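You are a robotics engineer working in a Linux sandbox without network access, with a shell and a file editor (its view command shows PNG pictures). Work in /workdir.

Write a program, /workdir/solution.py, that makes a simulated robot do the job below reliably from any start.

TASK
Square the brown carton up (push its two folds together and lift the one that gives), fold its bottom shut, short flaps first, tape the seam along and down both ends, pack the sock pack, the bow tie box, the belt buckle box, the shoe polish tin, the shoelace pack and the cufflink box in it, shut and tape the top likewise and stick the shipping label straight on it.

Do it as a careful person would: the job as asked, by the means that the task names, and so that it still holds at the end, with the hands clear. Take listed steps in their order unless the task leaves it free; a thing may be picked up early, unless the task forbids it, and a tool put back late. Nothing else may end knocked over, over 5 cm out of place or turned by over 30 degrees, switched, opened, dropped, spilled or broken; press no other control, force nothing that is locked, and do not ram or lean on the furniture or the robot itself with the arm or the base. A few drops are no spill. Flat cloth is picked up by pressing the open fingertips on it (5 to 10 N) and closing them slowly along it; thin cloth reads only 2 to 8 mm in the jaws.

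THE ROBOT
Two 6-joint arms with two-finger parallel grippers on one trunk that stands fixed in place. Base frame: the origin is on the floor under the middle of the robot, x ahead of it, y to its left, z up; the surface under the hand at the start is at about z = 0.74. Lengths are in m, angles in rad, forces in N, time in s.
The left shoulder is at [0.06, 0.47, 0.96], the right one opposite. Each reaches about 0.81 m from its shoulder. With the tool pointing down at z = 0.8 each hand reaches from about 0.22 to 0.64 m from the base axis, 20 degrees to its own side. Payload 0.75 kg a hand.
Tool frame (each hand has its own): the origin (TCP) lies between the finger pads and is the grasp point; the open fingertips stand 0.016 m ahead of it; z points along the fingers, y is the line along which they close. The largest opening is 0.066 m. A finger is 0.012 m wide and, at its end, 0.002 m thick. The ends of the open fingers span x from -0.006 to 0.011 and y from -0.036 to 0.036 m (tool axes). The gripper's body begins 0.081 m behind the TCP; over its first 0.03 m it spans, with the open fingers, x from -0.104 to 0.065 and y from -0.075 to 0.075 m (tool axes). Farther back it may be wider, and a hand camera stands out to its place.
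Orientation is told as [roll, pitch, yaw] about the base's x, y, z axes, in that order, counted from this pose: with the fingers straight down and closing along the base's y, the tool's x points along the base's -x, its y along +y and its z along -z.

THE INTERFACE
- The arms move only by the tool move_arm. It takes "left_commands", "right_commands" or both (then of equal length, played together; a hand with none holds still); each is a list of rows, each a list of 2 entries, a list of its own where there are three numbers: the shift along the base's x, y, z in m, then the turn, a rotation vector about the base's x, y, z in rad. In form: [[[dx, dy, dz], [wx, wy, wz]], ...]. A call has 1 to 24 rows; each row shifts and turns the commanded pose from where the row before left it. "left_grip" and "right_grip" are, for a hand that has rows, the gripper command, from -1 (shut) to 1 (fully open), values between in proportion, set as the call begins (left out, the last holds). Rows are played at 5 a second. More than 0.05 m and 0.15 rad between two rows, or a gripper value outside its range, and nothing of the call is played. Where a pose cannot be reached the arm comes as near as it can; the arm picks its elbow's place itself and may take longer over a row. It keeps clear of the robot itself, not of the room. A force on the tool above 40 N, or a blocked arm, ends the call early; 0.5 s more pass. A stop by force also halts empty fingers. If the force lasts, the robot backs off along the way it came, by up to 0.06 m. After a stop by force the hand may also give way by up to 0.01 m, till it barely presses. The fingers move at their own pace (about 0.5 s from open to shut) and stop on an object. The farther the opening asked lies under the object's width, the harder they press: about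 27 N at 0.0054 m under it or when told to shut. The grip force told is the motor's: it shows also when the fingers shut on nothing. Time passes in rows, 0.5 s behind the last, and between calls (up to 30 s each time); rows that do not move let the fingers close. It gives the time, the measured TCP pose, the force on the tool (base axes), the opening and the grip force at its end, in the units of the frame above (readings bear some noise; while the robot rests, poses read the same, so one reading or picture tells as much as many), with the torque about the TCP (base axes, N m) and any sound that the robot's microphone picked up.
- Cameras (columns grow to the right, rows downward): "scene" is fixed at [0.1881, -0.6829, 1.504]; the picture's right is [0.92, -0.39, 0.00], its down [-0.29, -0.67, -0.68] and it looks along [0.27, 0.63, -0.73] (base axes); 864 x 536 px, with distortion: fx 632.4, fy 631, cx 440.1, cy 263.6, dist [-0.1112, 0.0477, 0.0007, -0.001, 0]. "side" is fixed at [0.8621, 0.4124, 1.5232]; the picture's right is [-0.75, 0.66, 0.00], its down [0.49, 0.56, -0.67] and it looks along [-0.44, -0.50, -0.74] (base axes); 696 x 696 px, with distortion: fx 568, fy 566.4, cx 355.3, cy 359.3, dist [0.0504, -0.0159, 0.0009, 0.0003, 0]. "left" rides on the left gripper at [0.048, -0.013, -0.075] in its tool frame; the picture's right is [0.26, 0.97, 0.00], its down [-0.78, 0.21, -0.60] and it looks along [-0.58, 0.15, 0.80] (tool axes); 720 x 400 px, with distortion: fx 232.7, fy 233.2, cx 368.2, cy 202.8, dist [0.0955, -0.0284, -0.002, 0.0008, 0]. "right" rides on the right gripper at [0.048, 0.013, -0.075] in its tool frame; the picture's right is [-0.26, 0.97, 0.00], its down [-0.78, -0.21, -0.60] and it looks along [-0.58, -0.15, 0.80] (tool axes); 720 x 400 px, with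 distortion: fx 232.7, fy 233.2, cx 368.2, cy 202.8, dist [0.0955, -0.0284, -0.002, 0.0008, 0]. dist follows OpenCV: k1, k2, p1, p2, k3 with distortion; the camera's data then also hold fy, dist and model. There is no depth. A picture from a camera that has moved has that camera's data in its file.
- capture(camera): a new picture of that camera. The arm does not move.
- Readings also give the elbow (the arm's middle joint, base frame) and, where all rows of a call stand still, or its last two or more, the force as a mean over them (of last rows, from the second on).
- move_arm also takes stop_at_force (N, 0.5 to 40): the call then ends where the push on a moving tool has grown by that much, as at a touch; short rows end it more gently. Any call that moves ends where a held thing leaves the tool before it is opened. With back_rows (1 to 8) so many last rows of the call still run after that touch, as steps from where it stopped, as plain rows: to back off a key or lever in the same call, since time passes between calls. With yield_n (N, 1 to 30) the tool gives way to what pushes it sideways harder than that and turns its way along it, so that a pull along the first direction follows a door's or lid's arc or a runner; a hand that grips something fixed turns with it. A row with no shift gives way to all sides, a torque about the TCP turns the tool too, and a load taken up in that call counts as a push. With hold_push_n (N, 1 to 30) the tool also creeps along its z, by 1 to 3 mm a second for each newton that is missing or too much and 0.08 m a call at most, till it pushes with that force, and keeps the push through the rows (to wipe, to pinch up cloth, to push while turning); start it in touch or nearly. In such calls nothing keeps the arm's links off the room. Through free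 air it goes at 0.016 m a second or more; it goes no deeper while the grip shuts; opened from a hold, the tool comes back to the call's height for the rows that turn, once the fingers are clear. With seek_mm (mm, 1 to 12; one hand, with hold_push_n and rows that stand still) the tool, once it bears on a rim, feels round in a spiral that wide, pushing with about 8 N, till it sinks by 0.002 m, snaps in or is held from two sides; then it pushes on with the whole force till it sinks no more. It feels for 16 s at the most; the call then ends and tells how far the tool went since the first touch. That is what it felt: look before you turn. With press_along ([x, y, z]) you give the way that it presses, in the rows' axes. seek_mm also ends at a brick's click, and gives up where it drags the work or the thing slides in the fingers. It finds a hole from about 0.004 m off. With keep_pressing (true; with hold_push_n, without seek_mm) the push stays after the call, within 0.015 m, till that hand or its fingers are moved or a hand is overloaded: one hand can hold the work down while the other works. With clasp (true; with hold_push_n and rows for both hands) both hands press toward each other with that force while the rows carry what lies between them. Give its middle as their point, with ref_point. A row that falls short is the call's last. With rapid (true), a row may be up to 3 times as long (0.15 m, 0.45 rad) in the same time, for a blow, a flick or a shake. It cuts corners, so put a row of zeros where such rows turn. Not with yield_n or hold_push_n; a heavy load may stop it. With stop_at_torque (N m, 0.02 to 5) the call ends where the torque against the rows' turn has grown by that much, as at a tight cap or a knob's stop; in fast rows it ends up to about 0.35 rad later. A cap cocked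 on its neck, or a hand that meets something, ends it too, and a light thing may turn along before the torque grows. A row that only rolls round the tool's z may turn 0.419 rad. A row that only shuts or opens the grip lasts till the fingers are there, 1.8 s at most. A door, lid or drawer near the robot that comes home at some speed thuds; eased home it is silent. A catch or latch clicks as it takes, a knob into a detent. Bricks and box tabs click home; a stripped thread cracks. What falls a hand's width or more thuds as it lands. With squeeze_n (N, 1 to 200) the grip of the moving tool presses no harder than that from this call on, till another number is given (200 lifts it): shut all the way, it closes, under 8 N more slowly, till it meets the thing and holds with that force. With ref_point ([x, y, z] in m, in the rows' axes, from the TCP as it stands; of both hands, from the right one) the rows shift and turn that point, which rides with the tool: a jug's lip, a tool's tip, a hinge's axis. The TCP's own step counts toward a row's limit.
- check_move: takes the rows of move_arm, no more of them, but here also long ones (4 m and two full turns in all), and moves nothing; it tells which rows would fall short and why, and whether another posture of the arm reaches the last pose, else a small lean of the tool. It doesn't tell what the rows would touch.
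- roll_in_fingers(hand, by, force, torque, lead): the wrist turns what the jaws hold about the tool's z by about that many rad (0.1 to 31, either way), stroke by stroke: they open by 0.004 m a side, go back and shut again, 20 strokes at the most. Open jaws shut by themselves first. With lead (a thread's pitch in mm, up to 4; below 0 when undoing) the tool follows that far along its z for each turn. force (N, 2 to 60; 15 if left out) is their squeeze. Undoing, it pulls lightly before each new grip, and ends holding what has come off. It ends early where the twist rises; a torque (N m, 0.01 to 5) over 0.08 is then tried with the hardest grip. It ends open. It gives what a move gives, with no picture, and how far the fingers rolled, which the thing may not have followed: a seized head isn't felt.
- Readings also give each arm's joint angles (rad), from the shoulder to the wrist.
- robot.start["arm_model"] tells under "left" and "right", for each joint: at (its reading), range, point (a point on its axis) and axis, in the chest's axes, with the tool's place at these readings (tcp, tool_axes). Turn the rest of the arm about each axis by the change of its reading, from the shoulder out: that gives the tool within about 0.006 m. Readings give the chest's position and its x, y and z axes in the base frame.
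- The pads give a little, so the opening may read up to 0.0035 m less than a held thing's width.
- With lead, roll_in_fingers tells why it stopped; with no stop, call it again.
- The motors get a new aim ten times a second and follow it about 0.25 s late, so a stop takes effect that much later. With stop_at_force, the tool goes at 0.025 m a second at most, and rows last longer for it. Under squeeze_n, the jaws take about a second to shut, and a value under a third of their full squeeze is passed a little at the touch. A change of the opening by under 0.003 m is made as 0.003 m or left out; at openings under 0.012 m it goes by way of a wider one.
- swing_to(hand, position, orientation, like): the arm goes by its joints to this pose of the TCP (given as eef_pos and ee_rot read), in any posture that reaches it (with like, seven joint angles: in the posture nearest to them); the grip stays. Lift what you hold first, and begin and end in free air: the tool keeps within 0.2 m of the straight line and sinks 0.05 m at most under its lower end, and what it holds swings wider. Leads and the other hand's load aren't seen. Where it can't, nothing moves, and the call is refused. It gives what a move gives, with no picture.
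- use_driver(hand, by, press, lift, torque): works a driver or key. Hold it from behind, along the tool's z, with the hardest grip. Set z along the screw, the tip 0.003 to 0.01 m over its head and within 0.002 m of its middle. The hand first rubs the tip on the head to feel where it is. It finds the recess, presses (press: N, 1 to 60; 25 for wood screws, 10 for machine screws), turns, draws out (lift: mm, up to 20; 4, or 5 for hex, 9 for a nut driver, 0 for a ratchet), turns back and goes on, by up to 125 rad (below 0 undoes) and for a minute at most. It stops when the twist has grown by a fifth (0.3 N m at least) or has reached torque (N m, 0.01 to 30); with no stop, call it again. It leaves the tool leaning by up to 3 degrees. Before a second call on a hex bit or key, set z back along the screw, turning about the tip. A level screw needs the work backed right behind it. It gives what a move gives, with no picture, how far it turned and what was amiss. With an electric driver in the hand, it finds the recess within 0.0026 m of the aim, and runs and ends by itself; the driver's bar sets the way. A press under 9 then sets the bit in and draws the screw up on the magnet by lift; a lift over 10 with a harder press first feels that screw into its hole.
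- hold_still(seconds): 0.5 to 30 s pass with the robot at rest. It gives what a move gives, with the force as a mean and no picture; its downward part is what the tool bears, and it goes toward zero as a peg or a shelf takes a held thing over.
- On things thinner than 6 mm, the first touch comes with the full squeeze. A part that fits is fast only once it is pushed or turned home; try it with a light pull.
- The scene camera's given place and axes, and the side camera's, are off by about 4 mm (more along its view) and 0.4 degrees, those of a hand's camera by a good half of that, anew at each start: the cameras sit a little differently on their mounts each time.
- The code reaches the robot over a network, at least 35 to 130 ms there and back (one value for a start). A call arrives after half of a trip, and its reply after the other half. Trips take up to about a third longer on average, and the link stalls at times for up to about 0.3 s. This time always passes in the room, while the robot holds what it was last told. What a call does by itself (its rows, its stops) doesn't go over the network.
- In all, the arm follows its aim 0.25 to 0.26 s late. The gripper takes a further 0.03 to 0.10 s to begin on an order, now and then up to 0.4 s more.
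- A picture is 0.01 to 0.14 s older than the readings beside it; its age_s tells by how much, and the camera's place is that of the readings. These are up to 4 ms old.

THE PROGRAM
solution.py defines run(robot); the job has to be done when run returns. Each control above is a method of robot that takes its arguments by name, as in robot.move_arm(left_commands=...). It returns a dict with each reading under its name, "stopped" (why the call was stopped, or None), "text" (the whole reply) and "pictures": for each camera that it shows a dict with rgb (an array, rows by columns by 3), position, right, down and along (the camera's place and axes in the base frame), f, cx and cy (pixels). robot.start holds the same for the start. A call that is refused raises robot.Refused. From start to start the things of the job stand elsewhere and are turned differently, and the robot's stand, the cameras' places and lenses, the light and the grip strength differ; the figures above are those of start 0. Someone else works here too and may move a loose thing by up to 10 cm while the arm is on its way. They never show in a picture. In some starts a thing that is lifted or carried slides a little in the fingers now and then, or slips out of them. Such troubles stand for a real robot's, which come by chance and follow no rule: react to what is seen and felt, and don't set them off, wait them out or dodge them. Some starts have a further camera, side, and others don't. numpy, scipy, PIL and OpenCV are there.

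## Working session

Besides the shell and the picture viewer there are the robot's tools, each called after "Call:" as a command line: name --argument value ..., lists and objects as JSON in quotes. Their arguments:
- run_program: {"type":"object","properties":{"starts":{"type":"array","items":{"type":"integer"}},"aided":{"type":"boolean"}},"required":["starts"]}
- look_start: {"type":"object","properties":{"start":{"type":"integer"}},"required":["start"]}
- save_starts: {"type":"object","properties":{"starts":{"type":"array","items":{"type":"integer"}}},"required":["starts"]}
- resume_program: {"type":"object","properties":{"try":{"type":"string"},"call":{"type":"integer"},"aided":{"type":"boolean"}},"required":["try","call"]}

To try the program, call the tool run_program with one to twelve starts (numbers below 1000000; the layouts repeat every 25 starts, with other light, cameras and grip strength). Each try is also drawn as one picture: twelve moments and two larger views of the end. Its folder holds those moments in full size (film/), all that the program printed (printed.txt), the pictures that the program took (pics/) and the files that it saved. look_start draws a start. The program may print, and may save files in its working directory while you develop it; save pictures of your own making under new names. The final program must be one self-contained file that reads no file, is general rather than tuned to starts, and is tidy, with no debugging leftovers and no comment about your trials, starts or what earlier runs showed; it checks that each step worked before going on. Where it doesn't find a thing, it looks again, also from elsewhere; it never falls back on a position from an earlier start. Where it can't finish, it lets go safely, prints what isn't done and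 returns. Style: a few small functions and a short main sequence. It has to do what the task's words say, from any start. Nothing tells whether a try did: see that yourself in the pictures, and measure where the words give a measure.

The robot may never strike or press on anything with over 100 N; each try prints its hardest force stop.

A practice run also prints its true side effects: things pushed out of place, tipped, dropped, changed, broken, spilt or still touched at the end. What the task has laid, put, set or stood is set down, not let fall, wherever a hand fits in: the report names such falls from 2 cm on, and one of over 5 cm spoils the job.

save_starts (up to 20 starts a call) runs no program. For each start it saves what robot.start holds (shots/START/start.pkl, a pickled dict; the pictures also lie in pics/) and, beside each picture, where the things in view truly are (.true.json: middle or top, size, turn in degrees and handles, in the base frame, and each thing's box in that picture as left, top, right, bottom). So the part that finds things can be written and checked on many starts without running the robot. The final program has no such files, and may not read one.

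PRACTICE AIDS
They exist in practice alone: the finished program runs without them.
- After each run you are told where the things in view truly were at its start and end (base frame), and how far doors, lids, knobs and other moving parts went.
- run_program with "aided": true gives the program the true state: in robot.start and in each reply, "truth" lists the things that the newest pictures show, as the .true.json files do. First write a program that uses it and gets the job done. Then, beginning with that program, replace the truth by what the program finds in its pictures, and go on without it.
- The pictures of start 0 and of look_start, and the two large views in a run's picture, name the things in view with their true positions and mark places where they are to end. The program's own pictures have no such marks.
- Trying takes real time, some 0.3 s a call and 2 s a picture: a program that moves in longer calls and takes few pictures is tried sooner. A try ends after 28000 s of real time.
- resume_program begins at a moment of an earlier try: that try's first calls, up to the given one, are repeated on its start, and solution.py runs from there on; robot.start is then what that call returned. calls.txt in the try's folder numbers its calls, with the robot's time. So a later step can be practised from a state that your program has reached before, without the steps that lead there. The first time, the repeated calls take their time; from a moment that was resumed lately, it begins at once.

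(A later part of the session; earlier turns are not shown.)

```bash
cd /workdir; ls; wc -l src/*.py dev/*.py; cat src/a_*.py src/b_*.py
```

```text
__pycache__
dev
mk
pics
runs
shots
solution.py
src
start0
sub.py
v
    43 src/a_geometry.py
   146 src/b_arm.py
    78 src/c_plan.py
   137 src/d_vision.py
    80 src/e_things.py
    80 src/f_survey.py
   103 src/g_goods.py
    78 src/h_square.py
    53 src/i_flaps.py
    84 src/j_tape.py
    34 src/k_label.py
     3 src/z_main.py
    26 dev/a1.py
     7 dev/a10.py
    20 dev/a11.py
    19 dev/a12.py
     8 dev/a13.py
     6 dev/a14.py
    20 dev/a15.py
    11 dev/a16.py
     8 dev/a17.py
     7 dev/a18.py
    13 dev/a19.py
    11 dev/a2.py
    19 dev/a20.py
    15 dev/a3.py
    26 dev/a4.py
    11 dev/a5.py
    11 dev/a6.py
    25 dev/a7.py
    11 dev/a8.py
    26 dev/a9.py
   157 dev/arm.py
    80 dev/base.py
    77 dev/box.py
    20 dev/cam.py
    18 dev/cl.py
    15 dev/dry.py
    39 dev/dry2.py
    10 dev/e1.py
    11 dev/e10.py
    13 dev/e11.py
    16 dev/e12.py
    13 dev/e13.py
    16 dev/e14.py
     9 dev/e15.py
    10 dev/e16.py
     8 dev/e17.py
    14 dev/e18.py
    23 dev/e2.py
    10 dev/e3.py
    14 dev/e4.py
    26 dev/e5.py
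    14 dev/e6.py
    11 dev/e7.py
     9 dev/e8.py
    17 dev/e9.py
     9 dev/f1.py
     8 dev/f2.py
     3 dev/f3.py
     7 dev/f4.py
    10 dev/f5.py
    17 dev/f6.py
     5 dev/f7.py
    18 dev/fake.py
     9 dev/fl.py
    32 dev/flip.py
    83 dev/goods.py
    61 dev/gun.py
    17 dev/gun_old.py
    73 dev/h.py
    10 dev/h2.py
    40 dev/kin.py
    20 dev/label.py
    40 dev/lib.py
    25 dev/mont.py
    33 dev/o.py
    64 dev/plan.py
    14 dev/pv.py
    54 dev/see.py
     4 dev/t.py
     6 dev/tv.py
    86 dev/vis.py
  2617 total
"""Set up a folding carton, tape its bottom, pack it, tape its top and label it.

Poses are pairs (position, axes) in the base frame, solids are triples (middle, axes, half sizes), and a place is
x, y and a heading on the table. Both arms and the cameras are first calibrated on the flat carton's outline.
"""
import copy
import cv2
import numpy as np
from scipy import ndimage
from scipy.optimize import least_squares, minimize
from scipy.spatial.transform import Rotation
SECTION='Geometry'
X,Y,Z=np.eye(3); NO_PUSH=np.zeros(3); DOWN=np.diag([-1.,1,-1]); TABLE=0.74; rad=np.radians
class Trouble(Exception):
    """Something that keeps a step from being done."""
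class Unreachable(Trouble):
    """A pose or a way that an arm cannot take."""
def rx(a): c,s=np.cos(a),np.sin(a); return np.array([[1,0,0],[0,c,-s],[0,s,c]])
def ry(a): c,s=np.cos(a),np.sin(a); return np.array([[c,0,s],[0,1,0],[-s,0,c]])
def rz(a): c,s=np.cos(a),np.sin(a); return np.array([[c,-s,0],[s,c,0],[0,0,1]])
def rv(vector): return Rotation.from_rotvec(vector).as_matrix()
def turn_of(M): return Rotation.from_matrix(M).as_rotvec()
def norm(v): return np.linalg.norm(v,axis=-1)
def unit(v): return np.asarray(v,float)/norm(v)
def ramp(x,zero,one): return np.clip((x-zero)/(one-zero),0,1)
def wrap(angle,period=2*np.pi): return (angle+period/2)%period-period/2
def spot(place,height=0): return np.array([place[0],place[1],TABLE+height])
def tool(z,y):
    """Axes with the given z and a y as near as may be to the given one."""
    z=unit(z); y=unit(y-z*np.dot(y,z)); return np.column_stack([np.cross(y,z),y,z])
def up(pose,height): return pose[0]+Z*height,pose[1]
def block(low,high): return np.add(low,high)/2,np.eye(3),np.subtract(high,low)/2
def corners(solid): return solid[0]+CORNERS*solid[2]@solid[1].T
def stack(solids): return tuple(np.array(part) for part in zip(*solids))
def gaps(spheres,stacked):
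    """Distance of each sphere (x, y, z, radius) from each of the stacked solids."""
    middles,axes,halves=stacked; out=np.abs(np.einsum('sbi,bij->sbj',spheres[:,None,:3]-middles,axes))-halves
    return norm(np.maximum(out,0))+np.minimum(out.max(2),0)-spheres[:,3:]
def footing(solid,others):
    """Distance of a solid's footprint from some upright solids."""
    grid=np.array([[x,y,0] for x in np.linspace(-1,1,5) for y in np.linspace(-1,1,5)]); points=spot(solid[0],0.003)+grid*solid[2]@solid[1].T
    return gaps(np.column_stack([points,np.zeros(len(points))]),stack(others)).min()
SECTION='The arms'
SIDE={'left':-1,'right':1}; UPPER_ARM=np.array([0.05955,0,0.3]); FOREARM=0.3; WRIST=0.1997; FLANGE=np.array([[0,0,1.],[0,1,0],[-1,0,0]])
LOW=np.array([-3.054,-1.815,0.035,-3.054,-1.833,-3.054]); HIGH=np.array([3.054,1.222,3.107,3.054,2.199,3.054])
PARK=np.array([-0.1,-0.35,1.9,0,1.4,0])
NOTE='How far each joint trails its aim through friction (rad) and gives under load (rad per N m).'
FRICTION=np.array([5.,13,10,5,3,7])*0.001; GIVE=np.array([12.5,6,4,13,7,20])*0.001; MOST_BIAS=GIVE*[5,6,4,1.5,2,0.5]
def shoulder(hand): return np.array([0.06,-0.47*SIDE[hand],0.96])
def chain(hand,q):
    """The tool's pose, and a point on each joint's axis with that axis."""
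    side=SIDE[hand]; base=shoulder(hand); A=rz(side*q[0]); B=A@ry(q[1]); C=B@ry(q[2]-np.pi/2); D=C@rx(side*q[3]); E=D@ry(q[4]); F=E@rx(side*q[5])
    elbow=base+B@UPPER_ARM; wrist=elbow+C[:,0]*FOREARM; axes=[side*A[:,2],A[:,1],B[:,1],side*C[:,0],D[:,1],side*E[:,0]]
    return wrist+F[:,0]*WRIST,F@FLANGE,np.array([base,base,elbow,wrist,wrist,wrist]),np.array(axes)
def inverse(hand,p,M,near):
    """The joints for a tool pose, with the wrist flipped the way that is nearer to `near`."""
    side=SIDE[hand]; wrist=p-M[:,2]*WRIST-shoulder(hand); upper=norm(UPPER_ARM); far=min(norm(wrist),upper+FOREARM-0.0001)
    crook=np.arctan2(UPPER_ARM[0],UPPER_ARM[2]); inner=np.arccos(np.clip((upper**2+far**2-FOREARM**2)/(2*upper*far),-1,1))
    yaw=np.arctan2(wrist[1],wrist[0]); lift=np.arctan2(norm(wrist[:2]),wrist[2])-inner-crook
    elbow=np.pi-np.arccos((upper**2+FOREARM**2-far**2)/(2*upper*FOREARM))+crook
    W=(rz(yaw)@ry(lift+elbow-np.pi/2)).T@M@FLANGE.T; bend=np.arccos(np.clip(W[0,0],-1,1))
    both=[np.array([side*yaw,lift,elbow,side*np.arctan2(k*W[1,0],-k*W[2,0]),k*bend,side*np.arctan2(k*W[0,1],k*W[0,2])]) for k in (1,-1)]
    return min(both,key=lambda q:np.abs(q-near).sum())
def told_pose(reply,hand): return np.array(reply[hand+'_eef_pos']),Rotation.from_euler('xyz',reply[hand+'_ee_rot']).as_matrix()@DOWN
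class Arm:
    """One soft arm: where it is meant to be (q), how it is off (errors), and what it holds and pushes with."""
    def __init__(s,name,reply):
        s.name=name; s.errors=np.zeros(18); s.grip=1; s.halt(reply); s.let_go()
    def read(s,reply): return inverse(s.name,*told_pose(reply,s.name),np.delete(reply[s.name+'_joint angles'],2))
    def halt(s,reply):
        """Take up from wherever the arm has been stopped."""
        s.q=s.read(reply); s.sent=told_pose(reply,s.name); s.in_step=False; s.way=np.zeros(6); s.pushed=NO_PUSH; s.relax()
    def relax(s): s.push=NO_PUSH; s.give=np.zeros(3); s.bias=np.zeros(6)
    def let_go(s): s.held=np.zeros((0,4)); s.lever=np.zeros(3); s.load=np.zeros(3),0
    def pose(s,q=None,errors=None):
        """The tool's true pose; the errors are the joints' offsets and the shoulder's shift and turn."""
        errors=s.errors if errors is None else errors; p,M=chain(s.name,(s.q if q is None else q)+errors[:6])[:2]; base=shoulder(s.name); B=rv(errors[9:12])
        return base+B@(p-base)+errors[6:9],B@M
    def solve(s,pose,near):
        base=shoulder(s.name); B=rv(s.errors[9:12]).T
        q=inverse(s.name,base+B@(pose[0]-s.errors[6:9]-base),B@pose[1],near+s.errors[:6])-s.errors[:6]
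        if (q<LOW+0.03).any() or (q>HIGH-0.03).any() or q[2]<0.5: raise Unreachable(f'the {s.name} hand cannot reach {pose[0].round(2)}')
        return q
    def follow(s,pose,last):
        """Joints for a pose close by; where the wrist is straight they give up a little of its turn."""
        try:
            q=s.solve(pose,last)
            if np.abs(q-last).max()<0.3: return q
        except Unreachable:
            if abs(last[4])>0.3: raise
        q=last
        for _ in range(7):
            p,M=s.pose(q); points,axes=chain(s.name,q+s.errors[:6])[2:]; miss=pose[0]-p; twist=turn_of(pose[1]@M.T)
            J=np.vstack([np.cross(axes,p-points).T*1000,axes.T*60,np.eye(6)*3])
            q=np.clip(q+np.linalg.lstsq(J,np.r_[miss*1000,twist*60,(last-q)*3],rcond=None)[0],LOW+0.03,HIGH-0.03)
        if norm(miss)>0.002 or norm(twist)>0.06: raise Unreachable(f'the {s.name} hand cannot pass {pose[0].round(2)}')
        return q
    def track(s,poses,step=0.03,q=None):
        """Joints along straight lines through the poses."""
        q=s.q if q is None else q; path=[]
        for (p,M),goal in zip([s.pose(q)]+poses,poses):
            shift=goal[0]-p; turn=turn_of(goal[1]@M.T); n=int(max(norm(shift)/step,norm(turn)/0.1))+1
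            for k in range(1,n+1): q=s.follow((p+shift*k/n,rv(turn*k/n)@M),q); path.append(q)
        return path
    def sweep(s,goal): return list(np.linspace(s.q,goal,int(np.abs(goal-s.q).max()/0.1)+2)[1:])
    def aim(s,q,part=1):
        """The pose to command so that the arm comes to q in spite of friction, weight and its push."""
        s.way=np.clip(s.way+(q-s.q)/0.002,-1,1); s.q=q; p,M,points,axes=chain(s.name,q); force=s.pushed*(1-part)+s.push*part
        if part==1: s.pushed=s.push
        def torque(at,force): return np.cross(axes,p+M@at-points)@force
        lead=torque(-0.1*Z,Z)*[0,0.055,0,0.16,0.12,0]+GIVE*(torque(s.load[0],Z*s.load[1])+torque(s.lever,force))
        return chain(s.name,np.clip(q+FRICTION*s.way+s.bias+lead,LOW+0.005,HIGH-0.005))[:2]
class Rig:
    """The robot with both its arms. Moves take each hand's way under that hand's name."""
    def __init__(s,robot):
        s.robot=robot; s.reply=robot.start; s.arms={hand:Arm(hand,s.reply) for hand in SIDE}; s.left,s.right=s.arms.values(); s.scene_errors=np.zeros(6)
    def call(s,name,**arguments):
        s.reply=getattr(s.robot,name)(**arguments); return s.reply
    def other(s,arm): return s.left if arm is s.right else s.right
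    def at(s,arm): return arm.pose(arm.read(s.reply))
    def width(s,arm): return s.reply[arm.name+'_width']
    def wait(s,seconds): s.call('hold_still',seconds=seconds)
    def play(s,**paths):
        """Go through lists of joints; tells whether nothing stopped the arms."""
        n=max(map(len,paths.values())); rows={hand:[] for hand in paths}
        for k in range(n):
            steps={}
            for hand,path in paths.items():
                arm=s.arms[hand]; p,M=arm.aim(path[min(k,len(path)-1)],(k+1)/n); steps[hand]=np.array([p-arm.sent[0],turn_of(M@arm.sent[1].T)]); arm.sent=p,M
            parts=int(max((norm(step)/[0.049,0.148]).max() for step in steps.values()))+1
            for hand,step in steps.items(): rows[hand]+=[(step/parts).tolist()]*parts
        for k in range(0,len(rows[hand]),24):
            reply=s.call('move_arm',**{hand+'_commands':rows[hand][k:k+24] for hand in paths},**{hand+'_grip':s.arms[hand].grip for hand in paths})
            if reply['stopped'] or 'out of reach' in reply['text']:
                for hand in paths: s.arms[hand].halt(reply)
                return False
        return True
    def grip(s,arm,grip):
        """Move the fingers and return their opening."""
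        arm.grip=grip; s.play(**{arm.name:[arm.q]*5}); return s.width(arm)
    def go(s,step=0.015,**ways):
        """Go straight to a pose, or through a list of poses."""
        return s.play(**{hand:s.arms[hand].track(way if isinstance(way,list) else [way],step) for hand,way in ways.items()})
    def settle(s,*arms,within=0.002):
        """Make up for what the resting arms are off."""
        for _ in range(3):
            todo={}
            for arm in arms:
                lag=arm.q-arm.read(s.reply); (p,M),(p_now,M_now)=arm.pose(),s.at(arm); big=np.abs(lag)>0.0015
                if norm(p-p_now)>within or norm(turn_of(M@M_now.T))>5*within:
                    arm.bias+=np.clip(lag,-0.03,0.03)*big; arm.way=np.where(big&(arm.way*lag<0),0.7*np.sign(lag),arm.way); todo[arm.name]=[arm.q]
            if not todo or not s.play(**todo): return
    def servo(s,**ways):
        """Go through lists of steps (pose, push, normal), a call each, making up for what the soft joints have lagged.
        Where a normal is given the hand keeps its push along it and finds its own place."""
        for steps in zip(*ways.values()):
            steps={s.arms[hand]:step for hand,step in zip(ways,steps)}
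            for arm,step in steps.items(): arm.push=step[1]
            if not s.go(0.012,**{arm.name:(step[0][0]+arm.give,step[0][1]) for arm,step in steps.items()}): return False
            for arm,((p,M),_,*normals) in steps.items():
                p_now,M_now=s.at(arm)
                for normal in normals:
                    arm.give=np.clip(arm.give+normal*(normal@(p_now-p-arm.give+(M_now-M)@arm.lever)),-0.02,0.02); arm.q=arm.follow((p+arm.give,M),arm.q)
                lag=arm.q-arm.read(s.reply); arm.bias=np.clip(arm.bias+0.7*lag*(np.abs(lag)>0.0015),-MOST_BIAS,MOST_BIAS)
        return True
    def steer(s,**ways):
        """Servo through poses in free air."""
        return s.servo(**{hand:[(pose,NO_PUSH) for pose in way] for hand,way in ways.items()})
    def swing(s,arm,q):
        """Let the robot itself take an arm to these joints, which also brings the commanded pose back in step."""
        before=arm.q; p,M=arm.aim(q); angles=Rotation.from_matrix(M@DOWN.T).as_euler('xyz')
        try: reply=s.call('swing_to',hand=arm.name,position=p.tolist(),orientation=angles.tolist(),like=np.insert(q,2,0).tolist())
        except s.robot.Refused: arm.q=before; return s.play(**{arm.name:arm.sweep(q)})
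        arm.sent=p,M; arm.in_step=True
        if reply['stopped']: arm.halt(reply)
        return arm.in_step
    def slew(s,arm,goal):
        """Straight move of the joints; rows cannot pass a straight wrist, so that stretch is swung."""
        path=arm.sweep(goal); least=0.12 if min(arm.q[4],goal[4])>0.12 else 0.3
        while path:
            bent=[abs(q[4])>least for q in path]
            if bent[0] and abs(arm.q[4])>least and arm.in_step: n=(bent+[False]).index(False); fine=s.play(**{arm.name:path[:n]})
            else: n=min((bent+[True]).index(True)+1,len(path),10); fine=s.swing(arm,path[n-1])
            if not fine: return False
            if np.abs(arm.read(s.reply)-arm.q).max()>0.5 and abs(arm.q[4])>0.12: arm.halt(s.reply); return False
            path=path[n:]
        return True
    def shoot(s,name): return View(s,name,s.robot.capture(camera=name)['pictures'][name])
```

```bash
cd /workdir; cat src/c_*.py src/d_*.py
```

```text
SECTION='Ways through free air'
NOTE='Spheres (x, y, z, radius) that cover a finger and the rest of the hand, in tool axes.'
FINGER=np.array([[.002,.002,.012,.005],[.001,.005,-.002,.010],[0,.008,-.02,.016],[.012,.011,-.043,.016],[-.012,.011,-.043,.016],[0,.01,-.065,.021]])
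PALM=np.array([[0,y,-.086,.023] for y in (-.058,-.03,0,.03,.058)]+[[0,0,-.115,.04],[0,.03,-.115,.028],[0,-.03,-.115,.028],[0,0,-.16,.035],[0,0,-.2,.042],[-.094,0,-.112,.033],[-.055,0,-.125,.02],[.055,0,-.08,.016],[.04,0,-.095,.016]])
FINGERTIPS=np.array([[x,y,0.016] for x in (-0.004,0.007) for y in (-0.002,0.002)]); TIP=FINGERTIPS.mean(0)
NOTE="The layer of things on the table, what stands behind it, and the robot's own deck."
ROOM=[block([-1,-2,0],[2,2,.82]),block([.69,-2,0],[2,2,1.06]),block([-.5,-.62,0],[.16,.62,.83])]
WRISTS=np.array([[0,0,1.5,*wrist] for wrist in [(0,1,0),(0,-1,0),(2,-1,-2),(2,1,-2),(-2,1,2),(-2,-1,2),(3,1,0),(-3,1,0),(2,1,2),(-2,1,-2)]])
def poke(point,normal,M):
    """Pose in which the shut fingertips, turned as M, touch a point of a face."""
    return point-M@TIP-normal*((FINGERTIPS-TIP)@M.T@normal).min(),M
def attitude(spin,across,along):
    """Axes of a hand that points down, spun by some degrees and slanted by two slopes."""
    return tool([across,along,-1],rz(rad(spin))@Y)
def raised(arm,pose,height):
    """A pose above the given one, leant towards the shoulder if the arm needs that."""
    axis=unit(np.cross(pose[0]-shoulder(arm.name),Z))
    for lean in np.arange(0,0.7,0.1):
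        p,M=pose[0]+Z*height,rv(axis*lean)@pose[1]
        if norm(p-M[:,2]*WRIST-shoulder(arm.name))<0.58: break
    return p,M
def body(arm,q,grip=None):
    """Spheres that cover the arm, its hand and what the hand holds."""
    p,M,points,_=chain(arm.name,q+arm.errors[:6]); finger=FINGER+[0,0.0165*((arm.grip if grip is None else grip)+1),0,0]
    hand=np.vstack([finger,finger*[1,-1,1,1],PALM,arm.held]); links=np.vstack([np.linspace(points[2],points[3],7)[:-1],np.linspace(points[2],points[0],7)[1:4]])
    return np.vstack([np.column_stack([p+hand[:,:3]@M.T,hand[:,3]]),np.column_stack([links,np.full(len(links),0.042)])])
def room_for(arm,pose,stacked,grip):
    """How far the arm keeps from the solids at a pose, less a little if its elbow or wrist is nearly straight."""
    for near in WRISTS[:3]:
        try: q=arm.solve(pose,near)
        except Unreachable: continue
        return min(gaps(body(arm,q,grip),stacked).min(),0.012)-0.01*ramp(q[2],0.9,0.5)-0.01*ramp(abs(q[4]),0.5,0.1)
    return -1
def join(start,goal,clear):
    """Grow a random tree of clear joint moves from either end until the two meet."""
    trees=[[[start]],[[goal]]]; chance=np.random.default_rng(0); low=LOW+[1.6,.7,.55,.05,2.2 if min(start[4],goal[4])>0 else .05,.05]
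    for k in range(1500):
        q=start+(goal-start)*chance.random()+chance.normal([0,-.25,0,0,0,0],np.array([.3,.35,.3,.5,.5,.5])*(1+k/300)); q=np.clip(q,low,HIGH-[1,.05,.3,.05,.05,.05])
        near=min(trees[k%2],key=lambda way:np.abs(way[-1]-q).sum()); q=near[-1]+(q-near[-1])*min(1,chance.uniform(0.15,1.5)/np.abs(q-near[-1]).max())
        if clear(near[-1],q):
            trees[k%2].append(near+[q]); far=min(trees[1-k%2],key=lambda way:np.abs(way[-1]-q).sum())
            if clear(q,far[-1]): return (near+[q]+far[::-1])[::1-2*(k%2)]
    raise Unreachable('there is no free way for the arm')
def route(arm,goal,other,solids):
    """Corners of a joint path to the goal that keeps clear of the solids and of the other arm."""
    stacked=stack(ROOM+solids); them=body(other,other.q)
    def room(q):
        mine=body(arm,q); return np.append(gaps(mine,stacked).min(0),(norm(mine[:,None,:3]-them[:,:3])-mine[:,3:]-them[:,3]).min()-0.015)
    ends=[(q,room(q)) for q in (arm.q,goal)]
    def free(q): return (room(q)>=np.min([np.minimum(0.025,there-0.004+0.03*np.abs(q-end).max()) for end,there in ends],0)).all()
    def clear(a,b):
        n=int(np.abs((b-a)*[1,1,1,.5,.6,.35]).max()/0.035)+1
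        return all(free(a+(b-a)*k/n) for k in sorted(range(1,n+1),key=lambda k:-(k&-k)))
    if clear(arm.q,goal): return [goal]
    way=join(arm.q,goal,clear)
    for _ in range(2):
        rest=[q for a,b in zip(way,way[1:]) for q in ((a+b)/2,b)]; way=way[:1]
        while rest:
            k=next(k for k in reversed(range(len(rest))) if k==0 or clear(way[-1],rest[k])); way.append(rest[k]); rest=rest[k+1:]
    return way[1:]
def posture(arm,poses,fits=lambda path:True):
    """Joints for the first of the poses from which all of them can be followed."""
    seen=[]; paths=[]; trouble=Unreachable(f'the {arm.name} arm has no fit posture')
    for near in WRISTS:
        try:
            q=arm.solve(poses[0],near)
            if not any(np.allclose(q,other) for other in seen): seen.append(q); paths.append(np.array([q]+arm.track(poses[1:],q=q)))
        except Unreachable as why: trouble=why
    paths=list(filter(fits,paths))
    if not paths: raise trouble
    return min(paths,key=lambda path:np.abs(np.diff(path,axis=0)).sum()+0.3*np.abs(path[0]-arm.q).sum()+0.5*np.abs(path[:,3]).max())[0]
def travel(rig,arm,goal,solids,grip=None):
    """Bring an arm through free air to some joints, or to the start of a list of poses."""
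    q=posture(arm,goal) if isinstance(goal,list) else goal; arm.relax()
    if grip is not None and grip!=arm.grip: rig.grip(arm,grip)
    for _ in range(4):
        if np.allclose(arm.q,q) or all(rig.slew(arm,corner) for corner in route(arm,q,rig.other(arm),solids)): return
    raise Unreachable(f'the {arm.name} arm is held up on its way')
SECTION='Seeing'
NOTE="Paints: hue and its spread (degrees), then the ranges of saturation and of brightness against the table's."
CARD=(32,10,0.2,1.1,0.12,9); BLUE=(212,8,0.3,1.1,0.12,9); ORANGE=(33,7,0.53,1.1,0.12,9); WHITE=(0,180,-1,0.14,1.07,9); DARK=(0,180,-1,1.1,-1,0.5)
LIGHT=(0,180,-1,0.2,0.7,9)
def balance(rgb):
    """A picture's colours against those of the grey table."""
    picture=cv2.GaussianBlur(rgb.astype(np.float32),(0,0),0.7)+2; some=picture[::4,::4].reshape(-1,3); red,green,blue=np.log(some).T
    grey=some[(np.abs(red-blue-0.08)<0.25)&(np.abs(red+blue-2*green)<0.16)&(some[:,1]>70)]
    return picture/(np.median(grey[grey[:,1]>=np.percentile(grey[:,1],60)],0) if len(grey)>100 else np.float32([150,146,137]))
class View:
    """A picture, and where its camera was once the errors of the arm and of the mount are allowed for."""
    def __init__(s,rig,name,picture):
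        s.name=name; s.colour=balance(picture['rgb']); s.maps={}; s.size=np.array(s.colour.shape[1::-1])
        s.focus=np.array([picture['f'],picture.get('fy',picture['f'])]); s.centre=np.array([picture['cx'],picture['cy']]); s.dist=np.array(picture.get('dist',[0]*5),float)
        s.mount=np.array(picture['position']),tool(picture['along'],np.array(picture['down'])); s.arm=rig.arms.get(name)
        if s.arm: p,M=told_pose(rig.reply,name); s.q=s.arm.read(rig.reply); s.mount=(s.mount[0]-p)@M,M.T@s.mount[1]
        s.correct(s.arm.errors if s.arm else rig.scene_errors); s.heed=np.ones(s.size[::-1],np.float32)
    def correct(s,errors):
        p,M=s.arm.pose(s.q,errors) if s.arm else (np.zeros(3),np.eye(3))
        s.position=p+M@(s.mount[0]+errors[-6:-3]); s.axes=M@rv(errors[-3:])@s.mount[1]; return s
    def project(s,points):
        local=(np.atleast_2d(points)-s.position)@s.axes; x,y=local[:,:2].T/local[:,2]; k1,k2,p1,p2,k3=s.dist; r=np.minimum(x*x+y*y,3); g=1+k1*r+k2*r*r+k3*r**3
        return np.column_stack([x*g+2*p1*x*y+p2*(r+2*x*x),y*g+p1*(r+2*y*y)+2*p2*x*y])*s.focus+s.centre
    def sees(s,points):
        ahead=(points-s.position)@s.axes[:,2]>0.02; return ahead&(np.abs(s.project(points)-s.size/2)<s.size/2-4).all(1)
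    def rays(s,pixels):
        flat=((pixels-s.centre)/s.focus).reshape(-1,1,2); flat=cv2.undistortPointsIter(flat,np.eye(3),s.dist,None,None,(3,30,1e-8))[:,0]
        return np.column_stack([flat,np.ones(len(flat))])@s.axes.T
    def sample(s,picture,points): return ndimage.map_coordinates(picture,s.project(points).T[::-1],order=1)
    def hsv(s):
        """Hue, saturation, and brightness against that of the table near by."""
        if 'hsv' not in s.maps:
            hue,saturation,value=cv2.split(cv2.cvtColor(s.colour,cv2.COLOR_RGB2HSV)); grey=(saturation<0.12)&(value>0.55); level=np.ones_like(value)
            for limit in (0.45,0.2,0.12,0.08):
                weight=(grey&(np.abs(value/level-1)<limit))[::4,::4].astype(np.float32); blur=[ndimage.gaussian_filter(part,14) for part in (weight*value[::4,::4],weight)]
                level=cv2.resize((blur[0]+0.01)/(blur[1]+0.01),value.shape[::-1])
            s.maps['hsv']=hue,saturation,value/level
        return s.maps['hsv']
    def likeness(s,paint):
        """How much each pixel speaks for (up to 1) or against (down to -1) a paint; the dark robot says nothing."""
        if paint not in s.maps:
            hue,saturation,value=s.hsv(); shade,spread,pale,deep,dim,bright=paint
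            like=ramp(np.abs(wrap(hue-shade,360)),spread+5,spread)*ramp(np.minimum(saturation-pale,deep-saturation),-0.05,0.05)*ramp(np.minimum(value-dim,bright-value),-0.03,0.03)
            like=cv2.morphologyEx(like,cv2.MORPH_CLOSE,np.ones((5,5))); s.maps[paint]=(like-(1-like)*(1-(value<0.42)*ramp(saturation,0.35,0.25))).astype(np.float32)
        return s.maps[paint]
    def card_edges(s):
        """A map whose steps are the carton's outline, and where the robot hides that outline."""
        if 'edges' not in s.maps:
            red,green,blue=cv2.split(np.log(s.colour)); value=s.colour.max(2)
            card=ramp(red-blue,0.1,0.4)*ramp(np.abs(green-0.6*red-0.4*blue),0.22,0.14); dark=((value<0.42)&(card<0.6))|(value<0.16)
            s.maps['edges']=np.maximum(card,ramp(value,0.55,0.25)),cv2.dilate(cv2.morphologyEx(dark.astype(np.uint8),cv2.MORPH_OPEN,np.ones((7,7))),np.ones((5,5)))
        return s.maps['edges']
    def mask(s,hulls):
        """The picture of some convex hulls, and the slices of the whole picture that it covers."""
        shapes=[np.clip(s.project(points),-2000,2000) for points in hulls if ((points-s.position)@s.axes[:,2]).min()>0.01] or [np.full((3,2),-9.)]
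        low=np.clip(np.vstack(shapes).min(0).astype(int)-1,0,s.size-1); high=np.clip(np.vstack(shapes).max(0).astype(int)+3,low+1,s.size); mask=np.zeros((high-low)[::-1],np.uint8)
        for shape in shapes: cv2.fillConvexPoly(mask,cv2.convexHull(((shape-low)*16).astype(np.int32)),255,cv2.LINE_AA,4)
        return mask/np.float32(255),np.s_[low[1]:high[1],low[0]:high[0]]
    def ignore(s,solids):
        """From now on, leave out the pixels in which these solids show."""
        mask,window=s.mask(map(corners,solids)); s.heed=np.ones(s.size[::-1],np.float32); s.heed[window]-=mask
    def blobs(s,paint,height,least,most):
        """Where the patches of a paint with an area between least and most lie, if they are that high above the table."""
        _,_,stats,middles=cv2.connectedComponentsWithStats((s.likeness(paint)*s.heed>0.2).astype(np.uint8))
        rays=s.rays(np.nan_to_num(middles)); depth=(TABLE+height-s.position[2])/rays[:,2]; points=s.position+rays*depth[:,None]; area=stats[:,4]*(depth/s.focus[0])**2
        return list(points[(depth>0)&(area>least)&(area<most)&(points[:,0]>0.2)&(points[:,0]<0.8)&(np.abs(points[:,1])<0.75),:2][:20])
    def cover(s,paint,hulls):
        """Sum of a paint's likeness over the picture of some convex hulls, and the area of that picture."""
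        mask,window=s.mask(hulls); like=s.likeness(paint)[window]*s.heed[window]*mask; return like.sum(),np.abs(like).sum()
def drum(middle,radius,half): return np.array([[radius*np.cos(a),radius*np.sin(a),z] for a in np.arange(24)*np.pi/12 for z in (-half,half)])+middle
def agreement(views,parts):
    """How many more pixels speak for the parts (paint, hulls) than against them, and that as a share."""
    score,area=np.sum([view.cover(*part) for view in views for part in parts],0); return score,score/max(area,100)
def match(views,model,guesses,steps,keep=2):
    """The parameters near the best guesses at which a model's parts fit the views best, and how well they fit."""
    def cost(x): return -agreement(views,model(x))[0]
    found=[minimize(cost,x,method='Nelder-Mead',options=dict(initial_simplex=np.vstack([x,x+np.diag(steps)]),xatol=0.04*min(steps),fatol=5,maxfev=60*len(x))) for x in sorted(map(np.array,guesses),key=cost)[:keep]]
    if not found: return None,-1
    x=min(found,key=lambda result:result.fun).x; return x,agreement(views,model(x))[1]
def struck(view,pixels,solids):
    """Whether the rays through some pixels meet any of the solids."""
    rays=view.rays(pixels); hit=np.zeros(len(rays),bool)
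    for middle,M,half in solids:
        way=rays@M+1e-12; start=(view.position-middle)@M; enter=((-np.sign(way)*half-start)/way).max(1)
        hit|=(enter>0)&(enter<((np.sign(way)*half-start)/way).min(1))
    return hit
def points_on(solids,which,local):
    middles,axes,_=stack(solids); return middles[which]+np.einsum('nij,nj->ni',axes[which],local)
def outline(view,solids):
    """Points on the outline of some boards: which board, where on it, the pixel, and the outward normal."""
    samples=[]
    for k,(_,_,half) in enumerate(solids):
        for axis in (0,1):
            shares=np.linspace(-1,1,int(half[axis]/0.004)+2)[1:-1]
            samples+=[[k,*half*np.insert([a,b],axis,share),axis] for a in (-1.,1.) for b in (-1,1) for share in shares]
    samples=np.array(samples); samples=samples[view.sees(points_on(solids,samples[:,0].astype(int),samples[:,1:4]))]; which,local=samples[:,0].astype(int),samples[:,1:4]
    if not len(which): return which,local,np.zeros((0,2)),np.zeros((0,2))
    pixels=view.project(points_on(solids,which,local)); along=view.project(points_on(solids,which,local+0.001*np.eye(3)[samples[:,4].astype(int)]))-pixels
    normals=along[:,::-1]*[1,-1]/(norm(along)[:,None]+1e-9); ahead,behind=(struck(view,pixels+side*normals,solids) for side in (0.3,-0.3))
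    normals[ahead]*=-1; keep=(ahead!=behind)&~struck(view,pixels+4*normals,solids)
    return which[keep],local[keep],pixels[keep],normals[keep]
def seek_edges(view,pixels,normals,reach):
    """For each pixel: whether it is in sight, whether the card ends within reach along its normal, and where."""
    steps=np.arange(-reach-4,reach+5); line=(pixels[:,None]+steps[None,:,None]*normals[:,None]).transpose(2,0,1)[::-1]; card,hidden=view.card_edges()
    card=ndimage.map_coordinates(card,line,order=1,mode='nearest'); hidden=ndimage.map_coordinates(hidden,line,order=0,cval=1)
    fall=ndimage.correlate1d(card,[.25]*4+[0]+[-.25]*4)[:,4:-4]*(1-ndimage.maximum_filter1d(hidden,9)[:,4:-4]); best=(fall-0.25*np.abs(steps[4:-4])/reach).argmax(1)
    weight=np.maximum(-np.diff(card),0)*(np.abs(steps[:-1]+0.5-steps[best+4,None])<2.6); offset=weight@(steps[:-1]+0.5)/(weight.sum(1)+1e-6)
    return hidden[:,reach+4]==0,(fall[np.arange(len(best)),best]>0.5)&(weight.sum(1)>0.3),pixels+offset[:,None]*normals
def fit_outline(guess,sigma,model,reaches):
    """Fit a model, which gives boards and views, to the card's outline; also tells the share of the outline that agrees."""
    x=guess
    for reach in reaches:
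        solids,views=model(x); found=[]; in_sight=0
        for view in views:
            which,local,pixels,normals=outline(view,solids); seen,there,edges=seek_edges(view,pixels,normals,reach)
            found.append((which[there],local[there],edges[there],normals[there])); in_sight+=seen.sum()
        def misses(x):
            solids,views=model(x)
            return np.concatenate([((view.project(points_on(solids,which,local))-edges)*normals).sum(1) for view,(which,local,edges,normals) in zip(views,found)])
        def cost(x):
            miss=misses(x)/max(reach/4,0.8); return np.r_[0.5*np.sign(miss)*np.sqrt(np.log1p(miss**2)),(x-guess)/sigma]
        x=least_squares(cost,x,x_scale=sigma,max_nfev=12).x
    return x,(np.abs(misses(x))<2).sum()/max(in_sight,50)
def view_pose(arm,target,eye,roll):
    """Tool pose whose camera, at the eye, has the target a little above the fingers."""
    M=tool(target-eye,np.cross(Z,target-shoulder(arm.name)))@rz(roll)@ry(0.3); return eye-M@[0.048,0.013*SIDE[arm.name],-0.075],M
def look(rig,arm,target,stands,solids):
    """Views of a target from some stands (back, aside, above, roll), moved along the line of sight where need be."""
    ahead=unit((target-shoulder(arm.name))*[1,1,0]); views=[]
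    for back,aside,above,roll in stands:
        for more in (0,0.04,-0.04,0.08,-0.08,0.12,-0.12,0.16,0.2,0.25,0.3,0.35):
            eye=np.minimum(target-ahead*(back+more)+np.cross(Z,ahead)*aside+Z*above,[0.54,1,2])
            try:
                q=arm.solve(view_pose(arm,target,eye,roll),WRISTS[0])
                if q[2]>0.8 and gaps(body(arm,q),stack(ROOM+solids)).min()>0.02: travel(rig,arm,q,solids); views.append(rig.shoot(arm.name)); break
            except Unreachable: continue
    return views
```

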